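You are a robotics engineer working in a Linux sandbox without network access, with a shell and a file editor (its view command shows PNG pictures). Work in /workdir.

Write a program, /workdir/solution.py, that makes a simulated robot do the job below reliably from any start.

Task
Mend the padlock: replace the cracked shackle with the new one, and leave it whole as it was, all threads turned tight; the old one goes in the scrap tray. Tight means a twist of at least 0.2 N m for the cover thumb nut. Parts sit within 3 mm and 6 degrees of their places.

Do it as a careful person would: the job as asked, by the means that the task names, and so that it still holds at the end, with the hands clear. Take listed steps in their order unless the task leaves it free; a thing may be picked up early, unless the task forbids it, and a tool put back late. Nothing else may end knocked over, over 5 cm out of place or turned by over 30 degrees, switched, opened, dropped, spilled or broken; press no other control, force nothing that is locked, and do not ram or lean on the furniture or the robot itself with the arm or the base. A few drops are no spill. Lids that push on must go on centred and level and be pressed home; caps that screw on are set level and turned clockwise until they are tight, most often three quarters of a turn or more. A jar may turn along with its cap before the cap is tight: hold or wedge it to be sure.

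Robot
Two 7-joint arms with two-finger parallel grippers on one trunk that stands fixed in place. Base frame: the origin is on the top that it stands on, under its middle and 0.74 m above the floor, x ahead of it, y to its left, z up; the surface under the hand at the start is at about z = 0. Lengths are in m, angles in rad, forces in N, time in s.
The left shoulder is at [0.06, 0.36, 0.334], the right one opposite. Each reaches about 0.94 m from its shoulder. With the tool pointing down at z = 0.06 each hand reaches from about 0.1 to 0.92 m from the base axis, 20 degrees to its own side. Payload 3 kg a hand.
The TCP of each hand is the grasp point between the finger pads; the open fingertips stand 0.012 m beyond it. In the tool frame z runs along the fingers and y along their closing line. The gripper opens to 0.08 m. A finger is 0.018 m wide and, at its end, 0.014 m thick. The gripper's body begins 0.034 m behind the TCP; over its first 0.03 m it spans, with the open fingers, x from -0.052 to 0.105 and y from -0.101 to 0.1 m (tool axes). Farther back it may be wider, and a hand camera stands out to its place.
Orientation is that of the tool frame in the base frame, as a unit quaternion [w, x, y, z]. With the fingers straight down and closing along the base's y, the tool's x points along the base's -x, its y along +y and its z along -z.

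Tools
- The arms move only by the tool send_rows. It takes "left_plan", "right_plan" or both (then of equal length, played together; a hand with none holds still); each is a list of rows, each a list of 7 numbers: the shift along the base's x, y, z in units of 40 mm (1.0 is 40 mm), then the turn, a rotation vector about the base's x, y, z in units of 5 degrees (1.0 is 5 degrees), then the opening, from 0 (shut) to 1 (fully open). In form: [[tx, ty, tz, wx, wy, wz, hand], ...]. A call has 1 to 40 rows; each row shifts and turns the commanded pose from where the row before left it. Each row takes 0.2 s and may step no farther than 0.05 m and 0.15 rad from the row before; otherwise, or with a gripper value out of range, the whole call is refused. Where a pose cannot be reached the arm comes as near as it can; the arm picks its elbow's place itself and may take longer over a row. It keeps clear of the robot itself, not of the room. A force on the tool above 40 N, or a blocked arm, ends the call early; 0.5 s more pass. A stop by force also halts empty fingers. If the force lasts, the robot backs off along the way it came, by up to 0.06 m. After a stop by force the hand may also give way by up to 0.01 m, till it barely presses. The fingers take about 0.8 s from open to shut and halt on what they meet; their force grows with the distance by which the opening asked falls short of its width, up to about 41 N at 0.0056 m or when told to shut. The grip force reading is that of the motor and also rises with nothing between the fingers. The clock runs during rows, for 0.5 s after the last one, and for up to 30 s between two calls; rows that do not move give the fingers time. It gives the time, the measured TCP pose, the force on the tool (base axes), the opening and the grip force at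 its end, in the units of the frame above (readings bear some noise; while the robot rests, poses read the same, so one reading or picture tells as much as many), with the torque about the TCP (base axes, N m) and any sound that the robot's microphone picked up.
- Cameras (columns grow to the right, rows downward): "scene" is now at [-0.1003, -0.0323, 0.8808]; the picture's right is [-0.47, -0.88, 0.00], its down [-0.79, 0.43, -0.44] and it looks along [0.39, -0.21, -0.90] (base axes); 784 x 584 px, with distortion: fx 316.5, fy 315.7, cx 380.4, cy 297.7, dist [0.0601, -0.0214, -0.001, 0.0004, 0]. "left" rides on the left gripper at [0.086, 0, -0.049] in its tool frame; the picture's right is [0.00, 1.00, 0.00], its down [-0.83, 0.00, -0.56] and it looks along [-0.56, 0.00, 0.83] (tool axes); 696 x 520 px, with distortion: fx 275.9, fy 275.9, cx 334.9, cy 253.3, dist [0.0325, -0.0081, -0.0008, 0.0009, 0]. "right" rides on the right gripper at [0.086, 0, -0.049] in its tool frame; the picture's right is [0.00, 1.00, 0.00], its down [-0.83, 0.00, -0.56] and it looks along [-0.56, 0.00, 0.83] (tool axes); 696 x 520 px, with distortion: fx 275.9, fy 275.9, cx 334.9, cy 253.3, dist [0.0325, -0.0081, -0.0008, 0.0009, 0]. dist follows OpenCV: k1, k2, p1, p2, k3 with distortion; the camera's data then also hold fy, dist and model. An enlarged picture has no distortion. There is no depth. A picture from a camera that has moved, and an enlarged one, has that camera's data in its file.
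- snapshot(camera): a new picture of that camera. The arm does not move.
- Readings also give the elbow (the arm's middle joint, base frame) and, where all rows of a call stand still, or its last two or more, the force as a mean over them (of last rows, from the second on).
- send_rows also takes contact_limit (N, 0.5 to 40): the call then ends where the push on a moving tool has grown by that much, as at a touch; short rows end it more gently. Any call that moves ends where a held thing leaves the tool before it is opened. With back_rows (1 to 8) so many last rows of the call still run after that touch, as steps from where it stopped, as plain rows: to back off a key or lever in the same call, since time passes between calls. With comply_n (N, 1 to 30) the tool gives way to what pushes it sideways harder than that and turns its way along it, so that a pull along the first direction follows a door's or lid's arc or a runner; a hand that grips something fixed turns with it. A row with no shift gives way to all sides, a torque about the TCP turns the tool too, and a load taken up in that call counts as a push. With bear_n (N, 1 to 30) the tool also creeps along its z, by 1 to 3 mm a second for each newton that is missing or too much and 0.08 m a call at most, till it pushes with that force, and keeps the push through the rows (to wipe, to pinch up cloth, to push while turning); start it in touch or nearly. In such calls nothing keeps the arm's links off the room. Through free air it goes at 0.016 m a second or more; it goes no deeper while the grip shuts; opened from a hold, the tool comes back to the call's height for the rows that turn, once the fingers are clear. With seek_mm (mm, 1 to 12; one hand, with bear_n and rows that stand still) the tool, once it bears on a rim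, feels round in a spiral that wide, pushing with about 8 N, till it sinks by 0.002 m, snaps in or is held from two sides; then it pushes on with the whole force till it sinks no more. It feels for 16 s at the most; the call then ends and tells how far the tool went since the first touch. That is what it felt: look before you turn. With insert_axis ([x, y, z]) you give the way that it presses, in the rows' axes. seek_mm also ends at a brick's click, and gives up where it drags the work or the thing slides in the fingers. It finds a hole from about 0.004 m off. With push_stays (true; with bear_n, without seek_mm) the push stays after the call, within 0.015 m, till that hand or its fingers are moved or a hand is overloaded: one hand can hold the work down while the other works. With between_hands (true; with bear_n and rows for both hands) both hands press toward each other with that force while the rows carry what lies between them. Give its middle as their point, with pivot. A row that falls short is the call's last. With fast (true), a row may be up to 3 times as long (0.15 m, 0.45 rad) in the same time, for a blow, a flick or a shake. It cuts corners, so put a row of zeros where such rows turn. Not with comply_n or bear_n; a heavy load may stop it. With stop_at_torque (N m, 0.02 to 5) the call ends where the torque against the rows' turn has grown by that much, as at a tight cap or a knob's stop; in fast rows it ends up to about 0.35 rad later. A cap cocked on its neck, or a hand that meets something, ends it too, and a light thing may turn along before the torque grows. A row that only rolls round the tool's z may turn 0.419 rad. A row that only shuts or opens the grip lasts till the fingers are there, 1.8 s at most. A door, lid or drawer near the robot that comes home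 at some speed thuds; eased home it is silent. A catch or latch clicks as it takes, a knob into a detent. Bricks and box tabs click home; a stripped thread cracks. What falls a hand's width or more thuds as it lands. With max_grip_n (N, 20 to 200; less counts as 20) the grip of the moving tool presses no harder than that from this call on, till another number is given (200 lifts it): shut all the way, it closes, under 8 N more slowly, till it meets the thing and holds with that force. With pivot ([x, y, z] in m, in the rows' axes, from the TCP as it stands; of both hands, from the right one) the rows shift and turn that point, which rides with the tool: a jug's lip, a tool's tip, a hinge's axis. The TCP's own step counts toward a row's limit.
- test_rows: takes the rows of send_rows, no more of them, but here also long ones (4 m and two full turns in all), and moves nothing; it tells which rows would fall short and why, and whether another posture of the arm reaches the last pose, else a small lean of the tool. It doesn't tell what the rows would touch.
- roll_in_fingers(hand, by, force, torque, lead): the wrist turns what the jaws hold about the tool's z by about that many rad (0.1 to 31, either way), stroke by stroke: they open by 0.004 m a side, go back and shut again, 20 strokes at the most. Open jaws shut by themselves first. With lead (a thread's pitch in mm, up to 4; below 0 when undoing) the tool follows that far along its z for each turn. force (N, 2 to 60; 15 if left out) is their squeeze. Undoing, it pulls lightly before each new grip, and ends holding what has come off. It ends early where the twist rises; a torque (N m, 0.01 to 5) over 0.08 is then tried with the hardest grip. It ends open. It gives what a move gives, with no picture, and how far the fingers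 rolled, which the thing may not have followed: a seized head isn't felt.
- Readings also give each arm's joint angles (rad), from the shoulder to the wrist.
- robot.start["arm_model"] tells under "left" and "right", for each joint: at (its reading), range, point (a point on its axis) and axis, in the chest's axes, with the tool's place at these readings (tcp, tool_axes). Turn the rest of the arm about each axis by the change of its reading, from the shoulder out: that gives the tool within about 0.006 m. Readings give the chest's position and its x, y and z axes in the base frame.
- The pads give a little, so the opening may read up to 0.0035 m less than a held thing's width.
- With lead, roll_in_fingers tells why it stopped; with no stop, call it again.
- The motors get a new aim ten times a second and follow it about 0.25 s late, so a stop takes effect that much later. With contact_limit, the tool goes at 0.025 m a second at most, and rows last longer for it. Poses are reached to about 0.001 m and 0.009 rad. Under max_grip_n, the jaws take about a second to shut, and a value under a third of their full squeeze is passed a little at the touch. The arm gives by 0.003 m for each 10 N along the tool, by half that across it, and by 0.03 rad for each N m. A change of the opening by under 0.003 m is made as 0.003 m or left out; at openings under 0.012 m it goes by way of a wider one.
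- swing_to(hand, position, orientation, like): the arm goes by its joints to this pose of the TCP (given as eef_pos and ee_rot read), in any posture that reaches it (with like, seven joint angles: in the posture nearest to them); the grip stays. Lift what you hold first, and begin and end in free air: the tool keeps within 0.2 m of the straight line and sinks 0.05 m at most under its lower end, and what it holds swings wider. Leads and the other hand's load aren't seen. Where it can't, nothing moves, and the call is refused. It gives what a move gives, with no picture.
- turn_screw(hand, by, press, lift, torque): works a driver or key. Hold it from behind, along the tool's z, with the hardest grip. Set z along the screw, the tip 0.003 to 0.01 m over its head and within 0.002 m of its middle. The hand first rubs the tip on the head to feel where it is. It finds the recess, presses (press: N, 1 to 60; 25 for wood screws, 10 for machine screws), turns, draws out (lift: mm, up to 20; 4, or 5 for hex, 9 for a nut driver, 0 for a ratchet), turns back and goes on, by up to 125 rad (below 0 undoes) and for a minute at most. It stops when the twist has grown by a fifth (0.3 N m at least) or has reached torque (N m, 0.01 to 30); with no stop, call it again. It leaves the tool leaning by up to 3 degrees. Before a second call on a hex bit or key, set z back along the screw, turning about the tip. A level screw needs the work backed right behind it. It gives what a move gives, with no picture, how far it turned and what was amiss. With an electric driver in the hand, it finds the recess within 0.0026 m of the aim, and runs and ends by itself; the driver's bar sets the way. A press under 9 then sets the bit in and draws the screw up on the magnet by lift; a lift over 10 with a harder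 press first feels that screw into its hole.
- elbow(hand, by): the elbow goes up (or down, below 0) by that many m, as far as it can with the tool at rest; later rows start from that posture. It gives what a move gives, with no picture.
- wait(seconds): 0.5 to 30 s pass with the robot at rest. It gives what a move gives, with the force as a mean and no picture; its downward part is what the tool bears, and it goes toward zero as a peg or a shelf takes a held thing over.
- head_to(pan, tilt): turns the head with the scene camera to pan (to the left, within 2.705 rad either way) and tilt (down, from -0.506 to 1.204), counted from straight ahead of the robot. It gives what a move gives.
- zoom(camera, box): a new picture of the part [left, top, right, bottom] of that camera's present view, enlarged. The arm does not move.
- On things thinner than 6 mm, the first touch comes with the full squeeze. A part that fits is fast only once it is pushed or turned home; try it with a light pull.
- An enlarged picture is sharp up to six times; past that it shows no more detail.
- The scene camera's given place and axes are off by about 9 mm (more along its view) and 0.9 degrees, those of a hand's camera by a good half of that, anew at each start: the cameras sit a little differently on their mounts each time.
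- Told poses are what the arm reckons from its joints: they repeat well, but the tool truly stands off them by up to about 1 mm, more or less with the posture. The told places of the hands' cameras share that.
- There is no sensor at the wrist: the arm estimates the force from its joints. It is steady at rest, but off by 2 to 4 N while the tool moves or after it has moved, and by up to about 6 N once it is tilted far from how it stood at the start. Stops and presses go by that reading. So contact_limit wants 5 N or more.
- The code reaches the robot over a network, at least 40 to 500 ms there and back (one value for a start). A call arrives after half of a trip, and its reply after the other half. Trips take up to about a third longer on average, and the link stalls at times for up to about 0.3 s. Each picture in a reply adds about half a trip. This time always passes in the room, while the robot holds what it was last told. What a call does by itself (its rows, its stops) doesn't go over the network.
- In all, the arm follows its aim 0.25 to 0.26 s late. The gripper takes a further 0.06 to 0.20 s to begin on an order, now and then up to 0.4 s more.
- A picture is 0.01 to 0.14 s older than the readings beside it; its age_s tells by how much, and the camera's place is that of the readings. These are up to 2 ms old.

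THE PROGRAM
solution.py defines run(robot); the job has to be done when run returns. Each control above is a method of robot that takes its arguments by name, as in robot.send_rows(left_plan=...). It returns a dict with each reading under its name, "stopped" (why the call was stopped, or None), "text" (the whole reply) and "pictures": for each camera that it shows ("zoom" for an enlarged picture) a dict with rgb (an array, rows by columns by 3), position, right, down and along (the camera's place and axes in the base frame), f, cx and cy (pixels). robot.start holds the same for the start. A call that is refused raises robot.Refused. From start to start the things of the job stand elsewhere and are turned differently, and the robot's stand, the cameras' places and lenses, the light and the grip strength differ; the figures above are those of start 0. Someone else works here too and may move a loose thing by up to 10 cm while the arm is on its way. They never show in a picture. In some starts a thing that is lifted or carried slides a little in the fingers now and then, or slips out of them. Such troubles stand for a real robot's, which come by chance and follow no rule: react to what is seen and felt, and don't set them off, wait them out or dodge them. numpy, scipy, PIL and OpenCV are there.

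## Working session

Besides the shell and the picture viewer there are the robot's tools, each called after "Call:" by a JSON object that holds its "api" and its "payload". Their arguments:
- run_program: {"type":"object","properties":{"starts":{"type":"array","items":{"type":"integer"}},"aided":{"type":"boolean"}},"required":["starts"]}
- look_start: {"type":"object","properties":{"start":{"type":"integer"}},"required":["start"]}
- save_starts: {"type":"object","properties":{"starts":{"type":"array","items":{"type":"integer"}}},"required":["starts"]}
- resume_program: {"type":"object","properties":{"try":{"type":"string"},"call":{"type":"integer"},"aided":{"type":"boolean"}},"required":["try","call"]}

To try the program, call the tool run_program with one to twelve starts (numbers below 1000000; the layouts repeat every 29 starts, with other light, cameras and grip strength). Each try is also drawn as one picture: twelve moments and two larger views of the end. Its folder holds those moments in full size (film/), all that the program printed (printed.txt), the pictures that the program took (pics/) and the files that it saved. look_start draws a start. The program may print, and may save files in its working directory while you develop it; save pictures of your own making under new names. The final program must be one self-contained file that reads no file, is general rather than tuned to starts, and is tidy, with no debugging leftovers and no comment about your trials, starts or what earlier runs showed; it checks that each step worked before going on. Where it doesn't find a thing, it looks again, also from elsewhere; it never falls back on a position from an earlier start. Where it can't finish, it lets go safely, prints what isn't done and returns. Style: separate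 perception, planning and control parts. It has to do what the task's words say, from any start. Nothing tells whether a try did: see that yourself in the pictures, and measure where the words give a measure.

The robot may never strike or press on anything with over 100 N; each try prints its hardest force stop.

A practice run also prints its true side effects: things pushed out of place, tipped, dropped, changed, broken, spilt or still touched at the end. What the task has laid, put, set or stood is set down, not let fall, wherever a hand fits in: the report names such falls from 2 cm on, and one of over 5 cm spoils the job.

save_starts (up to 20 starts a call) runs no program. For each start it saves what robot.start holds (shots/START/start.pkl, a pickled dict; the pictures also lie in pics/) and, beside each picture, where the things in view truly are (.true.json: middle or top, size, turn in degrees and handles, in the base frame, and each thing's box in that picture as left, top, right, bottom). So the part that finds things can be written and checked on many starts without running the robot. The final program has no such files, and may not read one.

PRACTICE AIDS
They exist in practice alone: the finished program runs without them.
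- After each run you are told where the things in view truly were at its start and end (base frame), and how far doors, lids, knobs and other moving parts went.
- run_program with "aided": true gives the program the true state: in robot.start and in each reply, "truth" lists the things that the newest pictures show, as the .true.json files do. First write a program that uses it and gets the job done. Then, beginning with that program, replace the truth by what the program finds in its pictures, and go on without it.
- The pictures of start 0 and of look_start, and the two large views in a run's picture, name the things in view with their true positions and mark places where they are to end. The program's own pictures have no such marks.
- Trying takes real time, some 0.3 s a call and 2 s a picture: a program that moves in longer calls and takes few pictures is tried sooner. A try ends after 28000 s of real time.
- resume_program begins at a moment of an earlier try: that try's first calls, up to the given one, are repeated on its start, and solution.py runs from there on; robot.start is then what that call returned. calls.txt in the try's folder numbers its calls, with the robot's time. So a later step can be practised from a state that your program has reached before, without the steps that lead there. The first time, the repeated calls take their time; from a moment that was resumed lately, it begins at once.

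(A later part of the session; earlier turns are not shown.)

```bash
cd /workdir; cat src/30_finding.py devtail.py; awk '$1>200' runs/022_start21/log.txt | grep -v "follow_part\|fit_leaning\|recognise\|   ?" | cut -c1-170 | tail -150
```

```text
# ---------------------------------------------------------------------------------------------
# Perception: finding the board, what stands near it, and the parts
# ---------------------------------------------------------------------------------------------

FLAT_ENOUGH = np.radians(3)
LEAFLET_SLOPE = 2.6       # the leaflet rises no more steeply than this from its foot
LEAFLET_HEIGHT = 0.28


def find_board(view, low, high, step, yaws):
    """The pose of the grey board with its red tray, or None."""
    top = TopView(view, low, high, BOARD_TOP, step)
    tray = apply(TRAY_ON_BOARD, grid(-0.8 * TRAY.half, 0.8 * TRAY.half, step))
    rims = [rounded_rectangle(*(BOARD_HALF + side * 1.5 * step), step, step)[0] for side in (-1, 1)]
    face = grid((-BOARD_HALF[0], -0.4 * BOARD_HALF[1]), BOARD_HALF, 2 * step)
    marks = [(rims[0], 1), (rims[1], -1), (face, 0.5), (tray, -1)]
    score, board = top.matches(greyness(top.rgb) - redness(top.rgb), marks, yaws, 1)[0]
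    return at_height(board, 0) if score > 1.2 else None


def leaflet_heights(view, board, low, high, step):
    """The heights of what stands on the wooden table beyond the board and leans away from it."""
    top = TopView(view, low, high, 0, step)
    rows, columns = np.indices(top.seen.shape)
    places = apply(inverse(board), np.stack([low[0] + rows * step, low[1] + columns * step,
                                             np.zeros(rows.shape)], axis=-1))
    beyond = places[..., 0] > BOARD_HALF[0] + 6 * MM
    foreign = binary_fill_holes((greyness(top.rgb) > 0.5) & beyond & top.seen)
    foreign = cv2.morphologyEx(foreign.astype(np.uint8), cv2.MORPH_CLOSE, disc(8 * MM / step))
    foreign = cv2.morphologyEx(foreign, cv2.MORPH_OPEN, disc(30 * MM / step))
    behind_foot = np.cumsum(np.maximum.accumulate(foreign, axis=0), axis=0) * step
    return np.minimum(behind_foot * LEAFLET_SLOPE, LEAFLET_HEIGHT).astype(np.float32)


def calibrate(views, nut):
    """Find how a hand's camera really sits, from views of the whole lock from several sides.

    `nut` is the nut's rough pose. Returns the camera's correction and the pose of the case, or
    None where the pictures do not bear them out.
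    """
    around = np.array([0.035, 0.035, 0])
    seen = []
    for view in views:
        for _, guess in search_part(view, NUT, nut[:3, 3] - around, nut[:3, 3] + around,
                                    nut[2, 3] - NUT.height, 1):
            fit = fit_part([view], NUT, guess, UPRIGHT)
            if fit.support >= NUT.least_support:
                seen.append((view, apply(inverse(view.camera), fit.pose[:3, 3])))
    if len(seen) < 3:
        return None

    def disagreement(x):
        errors = [apply(view.camera @ twist(x[:6]), point) - nut[:3, 3] - [*x[6:], 0]
                  for view, point in seen]
        return np.concatenate([np.ravel(errors) / (0.7 * MM), x[:3] / 0.005, x[3:6] / 0.01])

    rough = least_squares(disagreement, np.zeros(8), x_scale=MM).x
    nut = shifted(nut, [*rough[6:], 0])
    cover = nut @ inverse(SEAT[NUT]) @ SEAT[COVER]

    def correction(x):
        return twist(rough[:6]) @ twist(x[:6])

    def parts(x):
        return shifted(nut, [*x[6:8], 0]), cover @ pose([*x[8:10], 0], x[10])

    def scene(x):
        return [(view.camera @ correction(x), T) for view in views for T in parts(x)]

    spread = np.array([0.005] * 3 + [0.01] * 3 + [0.01] * 4 + [0.05])
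    x, support = adjust([(view, part) for view in views for part in (NUT, COVER)], scene, spread,
                        Part.reaches[2:])
    if np.mean(support) < 0.7:
        return None
    return correction(x), parts(x)[1] @ inverse(SEAT[COVER])


def laid_flat(T, part, surface, eye):
    """The pose moved along the line of sight till the part lies flat on a surface."""
    middle = apply(T, part.middle)
    height = surface + part.rest_height + part.middle[2]
    middle = eye + (middle - eye) * (height - eye[2]) / (middle[2] - eye[2])
    return pose(middle, yaw_of(T)) @ pose(-part.middle)


def best_of(fits):
    return max(fits, key=lambda fit: fit.support, default=None)


def fit_leaning(views, part, guesses):
    """The best free fit from any of these poses; a poor one is begun again with other tilts."""
    best = best_of([fit_part(views, part, guess, part.freedom) for guess in guesses])
    if 0.4 * part.least_support < best.support < 0.8:
        pivot = pose(part.middle)
        starts = [best.pose @ pivot @ twist([0, 0, 0, *lean]) @ inverse(pivot) for lean in part.leans]
        best = best_of([best] + [fit_part(views, part, start) for start in starts])
    return best


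def follow_part(view, part, expected, spread):
    """The fit of a part that should be at a pose, and whether it is clearly elsewhere."""
    there = fit_part([view], part, expected, spread, near=True)
    elsewhere = fit_leaning([view], part, [expected])
    return (elsewhere, True) if elsewhere.support > there.support + 0.1 else (there, False)


def recognise(views, part, guesses, relief):
    """The fit of a part near any of these poses, or None.

    A part that lies flat on one of the relief's surfaces is fitted as lying there.
    """
    best = fit_leaning(views, part, guesses)
    if best.support < 0.4 * part.least_support:
        return None
    bottom = apply(best.pose, part.middle)[2] - part.middle[2] - part.rest_height
    surfaces = np.unique(relief.under(apply(best.pose, part.body())).round(3))
    eye = np.mean([view.camera[:3, 3] for view in views], axis=0)
    flat = best_of([fit_part(views, part, laid_flat(best.pose, part, surface, eye), LYING)
                    for surface in surfaces if abs(surface - bottom) < 9 * MM])
    if flat is not None:
        alike = tilt_of(best.pose) < FLAT_ENOUGH and gap_between(flat.pose, best.pose)[0] < 4 * MM
        if flat.support >= max(best.support - (0.25 if alike else part.flat_bonus), part.least_support):
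            best = Fit(flat.pose, flat.support, views, flat=True)
    if best.support < part.least_support or not part.looks_right(views[-1], best.pose):
        return None
    return best


def find_part(view, part, centre, radius, relief):
    """Search the region round a point for a part, on each of the levels there."""
    low, high = centre[:2] - radius, centre[:2] + radius
    heights = relief.under(grid(low, high, 10 * MM))
    levels = [BOARD_TOP + 4 * MM]
    if heights.max() > BOARD_TOP + 15 * MM:
        levels.append(BOARD_TOP + 22 * MM)
    if heights.min() < BOARD_TOP / 2:
        levels.append(0.0)
    for level in levels:
        for score, guess in search_part(view, part, low, high, level):
            if score > 0.25 and relief.under(apply(guess, part.middle)) < 0.06:
                fit = recognise([view], part, part.variants(guess), relief)
                if fit is not None:
                    return fit
    return None
# ---- development logging ----
import builtins, time as _time, traceback as _tb, pickle as _pk
_LOG = open('log.txt', 'w'); _T = [0.0, 0]; _TRUTH = {}
def log(*a): builtins.print('%6.1f' % _T[0], *a, file=_LOG, flush=True)
def print(*a): builtins.print('%.0f' % _T[0], *a); log('PRINT', *a)
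def ps(T): return '(%.1f %.1f %.1f) yaw %.1f tilt %.1f' % (*(T[:3, 3] * 1000), np.degrees(yaw_of(T)), np.degrees(tilt_of(T)))
def pf(f): return None if f is None else '%s sup %.2f%s' % (ps(f.pose), f.support, ' flat' if f.flat else '')
class _Robot:
    def __init__(s, r): s._r = r; s.start = r.start; s.Refused = r.Refused
    def __getattr__(s, name):
        f = getattr(s._r, name)
        def call(**k):
            _T[1] += 1
            r = f(**k)
            _T[0] = r.get('time', _T[0])
            if name == 'send_rows':
                side = 'left' if 'left_plan' in k else 'right'
                w, x, y, z = r[side + '_ee_rot']
                H = pose(r[side + '_eef_pos'], rotation=Rotation.from_quat([x, y, z, w]).as_matrix() @ TOOL_TO_HAND)
                extra = [l for l in r['text'].split('head pan')[-1].split('\n')[1:] if 'so far' not in l and l != r['stopped']]
                log('   .', _T[1], side[0], len(k[side + '_plan']), {a: b for a, b in k.items() if 'plan' not in a} or '', ps(H), 'F', r[side + '_wrist_force'], 'Mz', r[side + '_moment'][2], 'gap', r[side + '_finger_gap'], r[side + '_gripper_force'], 'q7 %.0f' % np.degrees(r[side + '_joint angles'][6]), r['stopped'] or '', extra or '')
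            elif name == 'test_rows':
                if 'fall short' in r['text']: log('   ?', _T[1], r['text'][:150].replace('\n', '|'))
            else:
                log('   #', _T[1], name, k)
                for t in r.get('truth', []):
                    if 'mend' not in t['name']:
                        v = (t.get('centre'), t.get('yaw'), t.get('tilt'))
                        if _TRUTH.get(t['name']) != v: _TRUTH[t['name']] = v; log('      TRUTH', t['name'], *v)
            return r
        return call
def _wrap(owner, name, show):
    f = owner[name] if isinstance(owner, dict) else getattr(owner, name)
    def g(*a, **k):
        r = f(*a, **k)
        m = show(r, *a, **k)
        if m is not None: log(name, m)
        return r
    if isinstance(owner, dict): owner[name] = g
    else: setattr(owner, name, g)
_G = globals()
_wrap(_G, 'calibrate', lambda r, *a: 'None' if r is None else '%s %s case %s' % ((r[0][:3, 3] * 1000).round(1), np.degrees(Rotation.from_matrix(r[0][:3, :3]).as_rotvec()).round(2), ps(r[1])))
_wrap(_G, 'fit_leaning', lambda r, v, p, g: '%s %d views %s' % (p.name, len(v), pf(r)))
_wrap(_G, 'recognise', lambda r, v, p, g, rel: '%s -> %s %s' % (p.name, pf(r), '' if r is None or not isinstance(p, Shackle) else 'spot %.3f' % p.spottiness(v[-1], r.pose)))
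_wrap(_G, 'search_part', lambda r, v, p, *a, **k: '%s %s' % (p.name, ['%.2f %s' % (s, ps(T)[:-9]) for s, T in r]))
_wrap(_G, 'follow_part', lambda r, *a: '%s %s' % (pf(r[0]), 'SLID' if r[1] else ''))
_wrap(_G, 'review_load', lambda r, arm: 'IN HAND %s seen %s | held %s' % (r, None if arm.load.seen is None else ps(arm.load.seen), ps(arm.load.held)))
_wrap(_G, 'plan_grips', lambda r, p, *a: '%s %s' % (p.name, ['%s w%.0f %.2f %s' % ((np.array(g.hold.point) * 1000).round(), g.hold.width * 1000, g.cost, ps(g.hand)[:-9]) for g in r[:3]]))
_wrap(_G, 'plan_places', lambda r, *a: '%d %s' % (len(r), [ps(T)[:-9] for T in r[:3]]))
_wrap(_G, 'firm_up', lambda r, p: 'twist %.2f' % r)
_wrap(Arm, 'resume_posture', lambda r, s: '%s %s' % (s.joints.round(2), s.rest_posture.round(2)))
_wrap(_G, 'fit_in', lambda r, *a: str(r))
_wrap(Workplace, 'measure_lock', lambda r, s, v: ps(s.bench.parts[CASE]))
_wrap(Workplace, 'examine', lambda r, s, p, v, g: '%s %d views %s' % (p.name, len(v), pf(r)))
_wrap(Workplace, 'note_tray', lambda r, s, v, e: '%s %s' % (r, ps(s.bench.parts[TRAY]) if r and TRAY in s.bench.parts else ''))
_wrap(Workplace, 'gauge_nut', lambda r, s: str(pf(r)))
_wrap(Workplace, 'locate', lambda r, s, p: '=== %s %s' % (p.name, pf(r)))
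_wrap(Arm, 'sink', lambda r, s, goal, step, slack: '%s goal %s off %s' % (r, ps(goal)[:-9], ((s.hand - goal)[:3, 3] * 1000).round(1)))
_look = Arm.look
_CORR = {}
def _look2(s, *a):
    v = _look(s, *a); _CORR[_T[1]] = (s.mount, s.hand); _pk.dump(_CORR, open('corr.pkl', 'wb')); return v
Arm.look = _look2
_run = run
def run(robot):
    try: _run(_Robot(robot))
    except Exception:
        log(_tb.format_exc()); builtins.print(_tb.format_exc()[-900:])
 606.5       TRUTH padlock case [0.158, -0.031, 0.028] -90.0 0
 612.4    . 463 r 25  (145.5 -30.6 93.6) yaw 26.7 tilt 0.4 F [-0.5, -0.2, -0.2] Mz 0.1 gap 0.0798 0.1 q7 47  
 612.4    # 464 zoom {'camera': 'right', 'box': [228, 221, 422, 366]}
 612.4 measure_lock (157.0 -30.5 27.0) yaw -0.1 tilt 0.0
 612.4 gauge_nut (146.2 -31.1 45.3) yaw -0.0 tilt 0.0 sup 0.87
 612.4 locate === thumb nut (146.2 -31.1 45.3) yaw -0.0 tilt 0.0 sup 0.87
 614.6    . 466 r 5  (187.0 -10.6 108.4) yaw 26.5 tilt 0.3 F [-2.2, 0.0, -2.2] Mz 0.04 gap 0.0798 0.0 q7 42  
 614.6    # 467 zoom {'camera': 'right', 'box': [213, 94, 452, 272]}
 614.6 examine thumb nut 1 views (145.4 -31.3 47.0) yaw 0.0 tilt 0.0 sup 0.99 flat
 614.6 locate === thumb nut (145.4 -31.3 47.0) yaw 0.0 tilt 0.0 sup 0.99 flat
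 622.0    . 469 r 32  (146.0 -31.8 95.9) yaw -97.6 tilt 0.2 F [1.0, 1.0, -0.7] Mz 0.08 gap 0.038 0.0 q7 -190  
 623.0    . 470 r 2  (144.9 -32.3 70.6) yaw -97.6 tilt 0.0 F [2.1, -0.3, 0.3] Mz 0.26 gap 0.038 0.1 q7 -177  
 623.8    . 471 r 1  (145.9 -31.4 70.4) yaw -97.6 tilt 0.2 F [-0.8, -1.1, 0.1] Mz 0.2 gap 0.038 0.0 q7 -178  
 624.6    . 472 r 1  (145.9 -30.3 70.6) yaw -97.5 tilt 0.4 F [-0.3, -0.8, 0.1] Mz 0.14 gap 0.038 0.0 q7 -177  
 625.8    . 473 r 3 {'contact_limit': 6} (144.9 -31.4 62.2) yaw -97.1 tilt 0.0 F [-0.4, -0.6, 1.8] Mz 0.14 gap 0.038 0.1 q7 -173  
 628.8    . 474 r 12 {'contact_limit': 6} (144.8 -30.8 50.1) yaw -97.5 tilt 0.0 F [0.8, -0.6, 2.4] Mz 0.14 gap 0.038 0.1 q7 -167  
 628.8 sink True goal (145.4 -31.3 50.5) yaw -97.6 off [-0.6  0.5 -0.4]
 630.0    . 475 r 2  (145.3 -30.9 50.2) yaw -97.7 tilt 0.2 F [2.5, -0.9, 1.1] Mz 0.04 gap 0.0246 38.9 q7 -167  
 633.8    . 476 r 10 {'stop_at_torque': 0.2} (146.2 -30.2 50.5) yaw 41.8 tilt 0.2 F [2.9, 5.0, 0.6] Mz 0.11 gap 0.0246 38.0 q7 10  
 634.8    . 477 r 2  (146.2 -30.2 50.5) yaw 41.9 tilt 0.2 F [2.2, 4.7, 0.6] Mz 0.11 gap 0.0246 38.0 q7 10  
 636.0    . 478 r 3  (146.2 -30.3 50.7) yaw 33.8 tilt 0.3 F [0.5, 2.2, -0.1] Mz 0.04 gap 0.0246 37.9 q7 17  
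 637.4    . 479 r 1  (146.3 -30.5 50.5) yaw 33.8 tilt 0.4 F [-2.2, -1.0, -0.3] Mz 0.04 gap 0.0376 0.0 q7 17  
 638.8    . 480 r 2  (146.3 -30.4 50.5) yaw 33.8 tilt 0.4 F [-2.3, -0.8, -0.3] Mz 0.04 gap 0.0246 38.3 q7 17  
 640.0    . 481 r 3  (146.2 -30.3 50.7) yaw 26.3 tilt 0.4 F [2.4, 0.0, 0.1] Mz 0.08 gap 0.0246 37.7 q7 25  
 641.4    . 482 r 1  (146.2 -30.3 50.5) yaw 26.3 tilt 0.2 F [-1.7, -2.3, 0.5] Mz 0.07 gap 0.0376 0.1 q7 25  
 642.6    . 483 r 2  (146.3 -30.3 50.5) yaw 26.3 tilt 0.2 F [-1.8, -2.2, 0.7] Mz 0.06 gap 0.0246 37.7 q7 25  
 643.8    . 484 r 3  (146.2 -30.4 50.6) yaw 18.1 tilt 0.3 F [3.0, 1.2, 1.2] Mz 0.08 gap 0.0246 38.4 q7 31  
 645.2    . 485 r 1  (146.2 -30.4 50.5) yaw 18.1 tilt 0.2 F [-0.9, -1.2, 1.2] Mz 0.07 gap 0.0376 0.2 q7 31  
 645.2 firm_up twist 0.01
 646.0    . 486 r 1  (146.2 -30.4 50.5) yaw 18.1 tilt 0.2 F [-1.0, -1.1, 1.3] Mz 0.08 gap 0.0376 0.1 q7 31  
 648.8    . 487 r 11  (143.9 -31.1 50.4) yaw -97.1 tilt 0.2 F [0.2, 1.6, 0.2] Mz -0.03 gap 0.0376 0.1 q7 -167  
 649.6    . 488 r 1  (146.4 -31.4 50.4) yaw -97.7 tilt 0.2 F [-1.2, 0.7, 1.0] Mz 0.02 gap 0.0376 0.1 q7 -167  
 650.4    . 489 r 1  (145.3 -31.1 50.4) yaw -97.5 tilt 0.4 F [-0.5, 0.4, 1.3] Mz -0.03 gap 0.0376 0.0 q7 -166  
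 651.8    . 490 r 2  (145.3 -31.1 50.4) yaw -97.5 tilt 0.4 F [-0.4, 0.2, 1.3] Mz -0.03 gap 0.0246 38.0 q7 -166  
 656.4    . 491 r 10 {'stop_at_torque': 0.2} (145.8 -31.1 50.2) yaw 41.9 tilt 0.5 F [-0.6, 3.4, -0.3] Mz -0.06 gap 0.0246 37.9 q7 11  
 657.4    . 492 r 2  (145.8 -31.1 50.2) yaw 41.9 tilt 0.5 F [-0.9, 2.0, 0.6] Mz -0.06 gap 0.0246 38.1 q7 11  
 658.6    . 493 r 3  (145.9 -31.1 50.3) yaw 34.0 tilt 0.1 F [0.8, 2.7, -0.6] Mz 0.09 gap 0.0246 38.2 q7 19  
 659.6    . 494 r 1  (144.9 -32.1 50.1) yaw 34.1 tilt 0.3 F [-0.9, 0.0, -0.3] Mz 0.16 gap 0.0384 0.1 q7 18  
 661.0    . 495 r 2  (144.9 -32.0 50.1) yaw 34.2 tilt 0.3 F [-0.9, 0.0, 0.2] Mz 0.12 gap 0.0246 38.1 q7 18  
 662.1    . 496 r 3  (145.2 -31.8 50.2) yaw 26.4 tilt 0.4 F [-0.7, 0.0, 1.3] Mz 0.08 gap 0.0246 38.0 q7 25  
 663.1    . 497 r 1  (145.2 -31.8 50.1) yaw 26.4 tilt 0.4 F [-0.4, -0.4, 1.3] Mz 0.09 gap 0.0384 0.0 q7 25  
 664.5    . 498 r 2  (145.2 -31.8 50.1) yaw 26.4 tilt 0.4 F [-0.4, -0.4, 1.3] Mz 0.09 gap 0.0246 37.6 q7 25  
 665.7    . 499 r 3  (145.2 -31.7 50.1) yaw 18.2 tilt 0.5 F [0.4, 1.0, -1.4] Mz 0.11 gap 0.0246 38.3 q7 31  
 666.7    . 500 r 1  (145.2 -31.7 50.0) yaw 18.2 tilt 0.5 F [0.5, 0.7, -1.7] Mz 0.11 gap 0.0384 0.1 q7 31  
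 666.7 firm_up twist -0.01
 667.5    . 501 r 1  (145.2 -31.7 50.0) yaw 18.2 tilt 0.5 F [0.4, 0.7, -1.8] Mz 0.1 gap 0.0384 0.1 q7 31  
 670.3    . 502 r 11  (145.2 -32.0 50.5) yaw -97.2 tilt 0.3 F [-1.1, 0.5, -0.3] Mz 0.05 gap 0.0384 0.0 q7 -166  
 671.1    . 503 r 1  (145.2 -30.9 50.7) yaw -97.7 tilt 0.2 F [-1.7, -0.8, -0.3] Mz 0.0 gap 0.0384 0.0 q7 -165  
 671.9    . 504 r 1  (145.3 -30.9 50.8) yaw -97.7 tilt 0.2 F [-1.7, -0.6, -0.3] Mz 0.01 gap 0.0384 0.0 q7 -165  
 672.7    . 505 r 1  (145.5 -31.9 49.8) yaw -97.7 tilt 0.3 F [0.1, -1.7, 0.7] Mz 0.05 gap 0.0384 0.0 q7 -167  
 674.1    . 506 r 2  (145.5 -31.8 49.8) yaw -97.7 tilt 0.3 F [0.0, -1.6, 1.0] Mz 0.06 gap 0.0246 38.1 q7 -167  
 676.7    . 507 r 10 {'stop_at_torque': 0.2} (146.2 -31.0 50.1) yaw 41.8 tilt 0.3 F [0.2, 4.5, 0.9] Mz 0.17 gap 0.0246 37.7 q7 12  
 677.7    . 508 r 2  (146.2 -31.0 50.1) yaw 41.7 tilt 0.3 F [0.1, 4.3, 0.4] Mz 0.22 gap 0.0246 37.9 q7 12  
 678.9    . 509 r 3  (146.2 -31.0 50.3) yaw 33.9 tilt 0.2 F [-0.8, 2.7, -0.4] Mz 0.1 gap 0.0246 37.8 q7 18  
 679.9    . 510 r 1  (146.3 -32.1 50.3) yaw 34.4 tilt 0.3 F [-0.9, 0.4, -0.4] Mz 0.18 gap 0.0376 0.1 q7 19  
 681.1    . 511 r 2  (146.0 -31.5 50.3) yaw 34.4 tilt 0.3 F [0.3, -0.6, -0.8] Mz 0.18 gap 0.0246 38.3 q7 19  
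 682.3    . 512 r 3  (146.0 -31.4 50.3) yaw 26.3 tilt 0.4 F [0.3, 0.0, 1.1] Mz 0.01 gap 0.0246 38.2 q7 26  
 683.3    . 513 r 1  (146.0 -31.4 50.2) yaw 26.3 tilt 0.4 F [0.3, -0.1, 0.7] Mz 0.0 gap 0.0384 0.0 q7 26  
 684.5    . 514 r 2  (146.0 -31.4 50.2) yaw 26.3 tilt 0.4 F [0.1, -0.2, 0.7] Mz 0.01 gap 0.0246 38.0 q7 26  
 685.7    . 515 r 3  (145.9 -31.4 50.2) yaw 18.6 tilt 0.3 F [-0.5, 0.1, 0.3] Mz 0.19 gap 0.0246 38.0 q7 32  
 686.7    . 516 r 1  (145.9 -31.4 50.1) yaw 18.6 tilt 0.3 F [-0.2, 0.1, -0.1] Mz 0.2 gap 0.0384 0.1 q7 32  
 686.7 firm_up twist -0.01
 687.5    . 517 r 1  (145.9 -31.4 50.2) yaw 18.6 tilt 0.3 F [-0.4, 0.1, 0.0] Mz 0.2 gap 0.0384 0.0 q7 32  
 690.3    . 518 r 11  (145.8 -31.5 50.1) yaw -97.3 tilt 0.3 F [-0.1, 0.8, 0.2] Mz -0.09 gap 0.0384 0.0 q7 -169  
 691.1    . 519 r 1  (145.6 -31.5 50.1) yaw -98.1 tilt 0.1 F [-1.0, 0.6, -0.7] Mz 0.0 gap 0.0384 0.2 q7 -166  
 691.9    . 520 r 1  (145.9 -31.3 51.1) yaw -97.7 tilt 0.1 F [-1.2, -1.1, -1.0] Mz -0.09 gap 0.0384 0.1 q7 -167  
 692.7    . 521 r 1  (144.4 -31.3 49.7) yaw -97.5 tilt 0.1 F [-2.0, 0.4, 0.7] Mz 0.11 gap 0.0384 0.0 q7 -167  
 693.5    . 522 r 1  (144.6 -31.3 49.8) yaw -97.7 tilt 0.1 F [-2.0, 0.4, 0.7] Mz 0.11 gap 0.0384 0.0 q7 -167  
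 694.6    . 523 r 3  (145.0 -31.7 94.7) yaw -97.6 tilt 0.5 F [-0.5, -1.2, -1.0] Mz -0.17 gap 0.0384 0.1 q7 -191  
 697.1    . 525 r 9  (145.2 -29.9 93.4) yaw -153.5 tilt 0.4 F [0.7, -0.6, 2.5] Mz 0.07 gap 0.08 0.1 q7 -133  
 697.1    # 526 zoom {'camera': 'right', 'box': [233, 175, 459, 344]}
 697.1       TRUTH cover thumb nut [0.147, -0.031, 0.042] 3.0 180
 703.0    . 528 r 25  (144.6 -32.4 93.8) yaw 26.8 tilt 0.3 F [1.2, -0.9, 0.5] Mz 0.01 gap 0.08 0.0 q7 44  
 703.0    # 529 zoom {'camera': 'right', 'box': [231, 225, 423, 369]}
 703.0 measure_lock (156.9 -30.9 27.0) yaw -0.2 tilt 0.0
 703.0 gauge_nut (146.6 -31.3 45.1) yaw 0.0 tilt 0.0 sup 0.89
 703.0 locate === thumb nut (146.6 -31.3 45.1) yaw 0.0 tilt 0.0 sup 0.89
 705.1    . 531 r 5  (187.3 -11.4 108.8) yaw 26.3 tilt 0.2 F [-1.7, -0.5, -0.1] Mz 0.13 gap 0.08 0.3 q7 41  
 705.1    # 532 zoom {'camera': 'right', 'box': [215, 95, 452, 272]}
 705.1 examine thumb nut 1 views (145.8 -31.4 47.0) yaw 0.0 tilt 0.0 sup 0.98 flat
 705.1 locate === thumb nut (145.8 -31.4 47.0) yaw 0.0 tilt 0.0 sup 0.98 flat
 712.5    . 534 r 32  (146.2 -30.3 96.0) yaw -97.5 tilt 0.2 F [1.8, 2.0, 0.3] Mz 0.09 gap 0.038 0.1 q7 -191  
 713.5    . 535 r 2  (146.3 -31.4 71.0) yaw -97.5 tilt 0.1 F [1.4, 0.2, 3.4] Mz -0.05 gap 0.038 0.1 q7 -175  
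 714.2    . 536 r 1  (145.6 -31.4 70.1) yaw -97.5 tilt 0.2 F [1.3, -0.3, 2.0] Mz 0.17 gap 0.038 0.0 q7 -174  
 715.0    . 537 r 1  (145.8 -31.5 70.1) yaw -97.5 tilt 0.2 F [1.1, -0.5, 1.9] Mz 0.17 gap 0.038 0.1 q7 -175  
 716.0    . 538 r 2 {'contact_limit': 6} (146.0 -31.7 62.8) yaw -97.7 tilt 0.3 F [-0.6, -1.0, 0.9] Mz 0.26 gap 0.038 0.1 q7 -170  
 719.2    . 539 r 13 {'contact_limit': 6} (145.8 -30.9 51.2) yaw -97.7 tilt 0.3 F [0.3, 0.7, 2.3] Mz 0.1 gap 0.038 0.0 q7 -162  
 719.2 sink True goal (145.8 -31.4 50.5) yaw -97.6 off [-0.   0.5  0.7]
 720.4    . 540 r 2  (145.9 -30.9 51.2) yaw -97.7 tilt 0.2 F [0.6, -0.7, 1.6] Mz 0.17 gap 0.0244 37.9 q7 -163  
 723.0    . 541 r 10 {'stop_at_torque': 0.2} (146.3 -31.5 51.4) yaw 42.1 tilt 0.3 F [-0.6, 1.3, 0.5] Mz 0.13 gap 0.0244 37.8 q7 19  
 724.0    . 542 r 2  (146.2 -31.5 51.4) yaw 42.5 tilt 0.3 F [-0.7, 1.8, -0.1] Mz 0.12 gap 0.0244 37.7 q7 19  
 725.2    . 543 r 3  (146.2 -31.5 51.4) yaw 34.3 tilt 0.3 F [-1.2, -0.3, -0.7] Mz -0.04 gap 0.0244 38.4 q7 26  
 726.2    . 544 r 1  (146.2 -31.5 51.4) yaw 34.3 tilt 0.3 F [-0.9, -0.3, -1.0] Mz -0.04 gap 0.0382 0.1 q7 26  
 727.6    . 545 r 2  (146.2 -31.5 51.4) yaw 34.3 tilt 0.2 F [-1.0, -0.5, -0.8] Mz -0.03 gap 0.0244 38.4 q7 26  
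 728.8    . 546 r 3  (146.3 -31.3 51.4) yaw 26.2 tilt 0.3 F [1.3, -0.6, -0.4] Mz 0.01 gap 0.0244 38.5 q7 30  
 729.8    . 547 r 1  (146.3 -31.4 51.3) yaw 26.2 tilt 0.3 F [0.4, -1.1, -1.7] Mz 0.07 gap 0.0382 0.0 q7 30  
 731.0    . 548 r 2  (146.3 -31.4 51.3) yaw 26.2 tilt 0.3 F [0.4, -1.3, -1.4] Mz 0.07 gap 0.0244 38.3 q7 30  
 732.2    . 549 r 3  (146.4 -31.4 51.3) yaw 18.2 tilt 0.2 F [-0.7, -0.9, -0.6] Mz -0.01 gap 0.0244 37.9 q7 37  
 733.2    . 550 r 1  (146.4 -31.4 51.2) yaw 18.2 tilt 0.2 F [-0.2, -0.6, -0.9] Mz -0.05 gap 0.0382 0.1 q7 37  
 733.2 firm_up twist 0.00
 734.0    . 551 r 1  (146.4 -31.3 51.3) yaw 18.2 tilt 0.2 F [0.0, -0.6, -0.9] Mz -0.04 gap 0.0382 0.1 q7 37  
 736.8    . 552 r 11  (145.9 -31.6 51.4) yaw -97.2 tilt 0.4 F [-0.3, 0.4, 0.8] Mz 0.1 gap 0.0382 0.1 q7 -161  
 737.6    . 553 r 1  (145.8 -30.7 50.2) yaw -98.0 tilt 0.2 F [-1.2, 0.2, 1.6] Mz 0.03 gap 0.0382 0.1 q7 -162  
 738.4    . 554 r 1  (145.8 -31.8 50.3) yaw -97.5 tilt 0.2 F [-1.0, 0.5, 1.6] Mz 0.12 gap 0.0382 0.1 q7 -162  
 739.2    . 555 r 1  (145.8 -31.7 50.2) yaw -97.5 tilt 0.2 F [-1.1, 0.5, 1.5] Mz 0.11 gap 0.0382 0.0 q7 -162  
 740.6    . 556 r 2  (145.8 -31.9 51.2) yaw -98.0 tilt 0.2 F [0.2, 0.7, 0.3] Mz 0.08 gap 0.0244 37.9 q7 -162  
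 743.3    . 557 r 10 {'stop_at_torque': 0.2} (146.4 -31.0 51.2) yaw 42.3 tilt 0.3 F [-0.4, -1.6, 0.9] Mz -0.03 gap 0.0244 38.0 q7 19  
 744.3    . 558 r 2  (146.3 -31.0 51.2) yaw 42.2 tilt 0.3 F [-0.2, -1.4, 0.7] Mz -0.01 gap 0.0244 38.1 q7 19  
 745.5    . 559 r 3  (146.4 -30.9 51.2) yaw 34.4 tilt 0.3 F [0.8, 0.7, 0.1] Mz 0.07 gap 0.0244 37.7 q7 25  
 746.6    . 560 r 1  (145.4 -30.9 51.2) yaw 34.4 tilt 0.3 F [0.8, 0.1, 1.7] Mz 0.11 gap 0.0382 0.0 q7 25  
 748.0    . 561 r 2  (145.4 -30.9 51.3) yaw 34.4 tilt 0.3 F [0.8, 0.3, 2.3] Mz 0.12 gap 0.0244 38.1 q7 25  
 749.2    . 562 r 3  (146.4 -31.0 51.3) yaw 26.3 tilt 0.3 F [-0.7, 0.6, 0.3] Mz 0.08 gap 0.0244 38.0 q7 32  
 750.4    . 563 r 1  (145.2 -31.0 51.2) yaw 26.3 tilt 0.3 F [-0.6, 1.0, -0.2] Mz 0.03 gap 0.0384 0.1 q7 32  
 751.8    . 564 r 2  (145.2 -31.0 51.3) yaw 26.3 tilt 0.2 F [-0.6, 0.9, 0.4] Mz 0.03 gap 0.0244 37.5 q7 32  
 753.0    . 565 r 3  (145.3 -31.1 51.3) yaw 18.1 tilt 0.3 F [-0.8, -0.6, -0.2] Mz 0.18 gap 0.0244 37.7 q7 37  
 754.0    . 566 r 1  (145.3 -31.2 51.2) yaw 18.1 tilt 0.3 F [0.7, 0.4, -0.1] Mz 0.14 gap 0.0382 0.1 q7 37  
 754.0 firm_up twist 0.04
 754.8    . 567 r 1  (145.3 -31.1 51.3) yaw 18.1 tilt 0.3 F [0.7, 0.3, 0.0] Mz 0.14 gap 0.0382 0.0 q7 37  
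 757.6    . 568 r 11  (145.0 -31.5 50.7) yaw -97.1 tilt 0.2 F [-0.9, -0.7, 0.2] Mz 0.05 gap 0.0382 0.1 q7 -161  
 758.4    . 569 r 1  (147.1 -31.7 50.5) yaw -98.1 tilt 0.3 F [-2.1, -0.9, 0.5] Mz -0.01 gap 0.0382 0.1 q7 -162  
 759.2    . 570 r 1  (145.0 -31.5 50.8) yaw -97.5 tilt 0.4 F [0.7, 0.1, -1.2] Mz -0.07 gap 0.0382 0.0 q7 -160  
 760.0    . 571 r 1  (146.1 -30.5 50.6) yaw -97.5 tilt 0.1 F [0.0, -0.8, -0.1] Mz 0.08 gap 0.0382 0.1 q7 -162  
 761.4    . 572 r 2  (146.1 -30.5 50.6) yaw -97.5 tilt 0.1 F [0.2, -0.8, 0.1] Mz 0.06 gap 0.025 37.9 q7 -162  
 764.4    . 573 r 10 {'stop_at_torque': 0.2} (146.0 -30.9 50.5) yaw 41.9 tilt 0.3 F [-0.6, -2.1, 1.6] Mz 0.02 gap 0.025 38.0 q7 19  
 765.4    . 574 r 2  (146.0 -30.9 50.6) yaw 42.2 tilt 0.3 F [-0.5, -1.6, 1.0] Mz 0.03 gap 0.025 38.3 q7 19  
 766.6    . 575 r 3  (146.0 -30.9 50.6) yaw 34.4 tilt 0.1 F [0.4, -0.5, 0.5] Mz 0.04 gap 0.025 37.8 q7 23  
 767.6    . 576 r 1  (146.1 -30.9 50.6) yaw 34.4 tilt 0.1 F [0.3, -0.4, 0.4] Mz 0.03 gap 0.0378 0.1 q7 23  
 768.8    . 577 r 2  (146.0 -30.9 50.6) yaw 34.4 tilt 0.1 F [0.5, -0.6, 0.6] Mz 0.03 gap 0.025 38.2 q7 23  
 770.0    . 578 r 3  (146.1 -30.9 50.6) yaw 26.6 tilt 0.1 F [0.4, -0.8, 0.7] Mz -0.01 gap 0.025 37.8 q7 30  
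 771.0    . 579 r 1  (146.1 -30.9 50.5) yaw 26.6 tilt 0.1 F [0.4, -0.8, 0.3] Mz 0.0 gap 0.0378 0.2 q7 30  
 772.2    . 580 r 2  (146.1 -30.9 50.5) yaw 26.6 tilt 0.1 F [0.4, -0.9, 0.5] Mz 0.0 gap 0.025 38.5 q7 30  
 773.4    . 581 r 3  (146.0 -31.0 50.5) yaw 18.3 tilt 0.1 F [0.1, -1.0, 2.2] Mz -0.07 gap 0.025 38.4 q7 36  
 774.4    . 582 r 1  (146.0 -31.0 50.4) yaw 18.3 tilt 0.1 F [0.4, -0.7, 1.6] Mz -0.07 gap 0.0378 0.2 q7 36  
 774.4 firm_up twist 0.00
 775.2    . 583 r 1  (146.0 -31.0 50.5) yaw 18.3 tilt 0.1 F [0.3, -0.6, 1.7] Mz -0.07 gap 0.0378 0.1 q7 36  
 778.0    . 584 r 11  (145.7 -31.0 50.4) yaw -97.0 tilt 0.2 F [-0.1, -0.5, 1.3] Mz -0.06 gap 0.0378 0.2 q7 -161  
 778.8    . 585 r 1  (145.7 -31.0 50.3) yaw -97.5 tilt 0.2 F [0.3, -0.7, 1.6] Mz -0.05 gap 0.0378 0.2 q7 -161  
 780.0    . 586 r 3  (145.8 -31.4 95.3) yaw -97.5 tilt 0.2 F [-0.1, 0.5, -1.5] Mz -0.12 gap 0.0378 0.0 q7 -192  
 782.5    . 588 r 9  (146.0 -31.0 93.1) yaw -153.8 tilt 0.2 F [-0.4, -1.1, 0.5] Mz 0.04 gap 0.08 0.0 q7 -135  
 782.5    # 589 zoom {'camera': 'right', 'box': [232, 177, 458, 346]}
 782.5       TRUTH cover thumb nut [0.147, -0.031, 0.042] -7.0 180
 788.4    . 591 r 25  (146.1 -30.5 92.7) yaw 26.2 tilt 0.1 F [-1.2, -1.5, -0.4] Mz -0.01 gap 0.08 0.0 q7 41  
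 788.4    # 592 zoom {'camera': 'right', 'box': [226, 221, 422, 367]}
 788.4 measure_lock (156.9 -30.9 27.0) yaw -0.2 tilt 0.0
 788.4 gauge_nut (146.8 -31.1 45.0) yaw -0.0 tilt 0.0 sup 0.84
 788.4 locate === thumb nut (146.8 -31.1 45.0) yaw -0.0 tilt 0.0 sup 0.84
 788.4 PRINT Stopping: the thumb nut is not tight.
 789.5    . 593 r 1  (146.0 -30.6 92.7) yaw 26.3 tilt 0.1 F [-1.2, -1.5, -0.4] Mz 0.0 gap 0.08 0.0 q7 41  
 790.5    . 594 r 2  (146.0 -30.6 92.7) yaw 26.3 tilt 0.1 F [-1.1, -1.4, -0.4] Mz -0.01 gap 0.08 0.0 q7 41  
 790.5 PRINT Not done: screw the thumb nut on tight; see that the cracked shackle is still in the tray; take the hands away.
```

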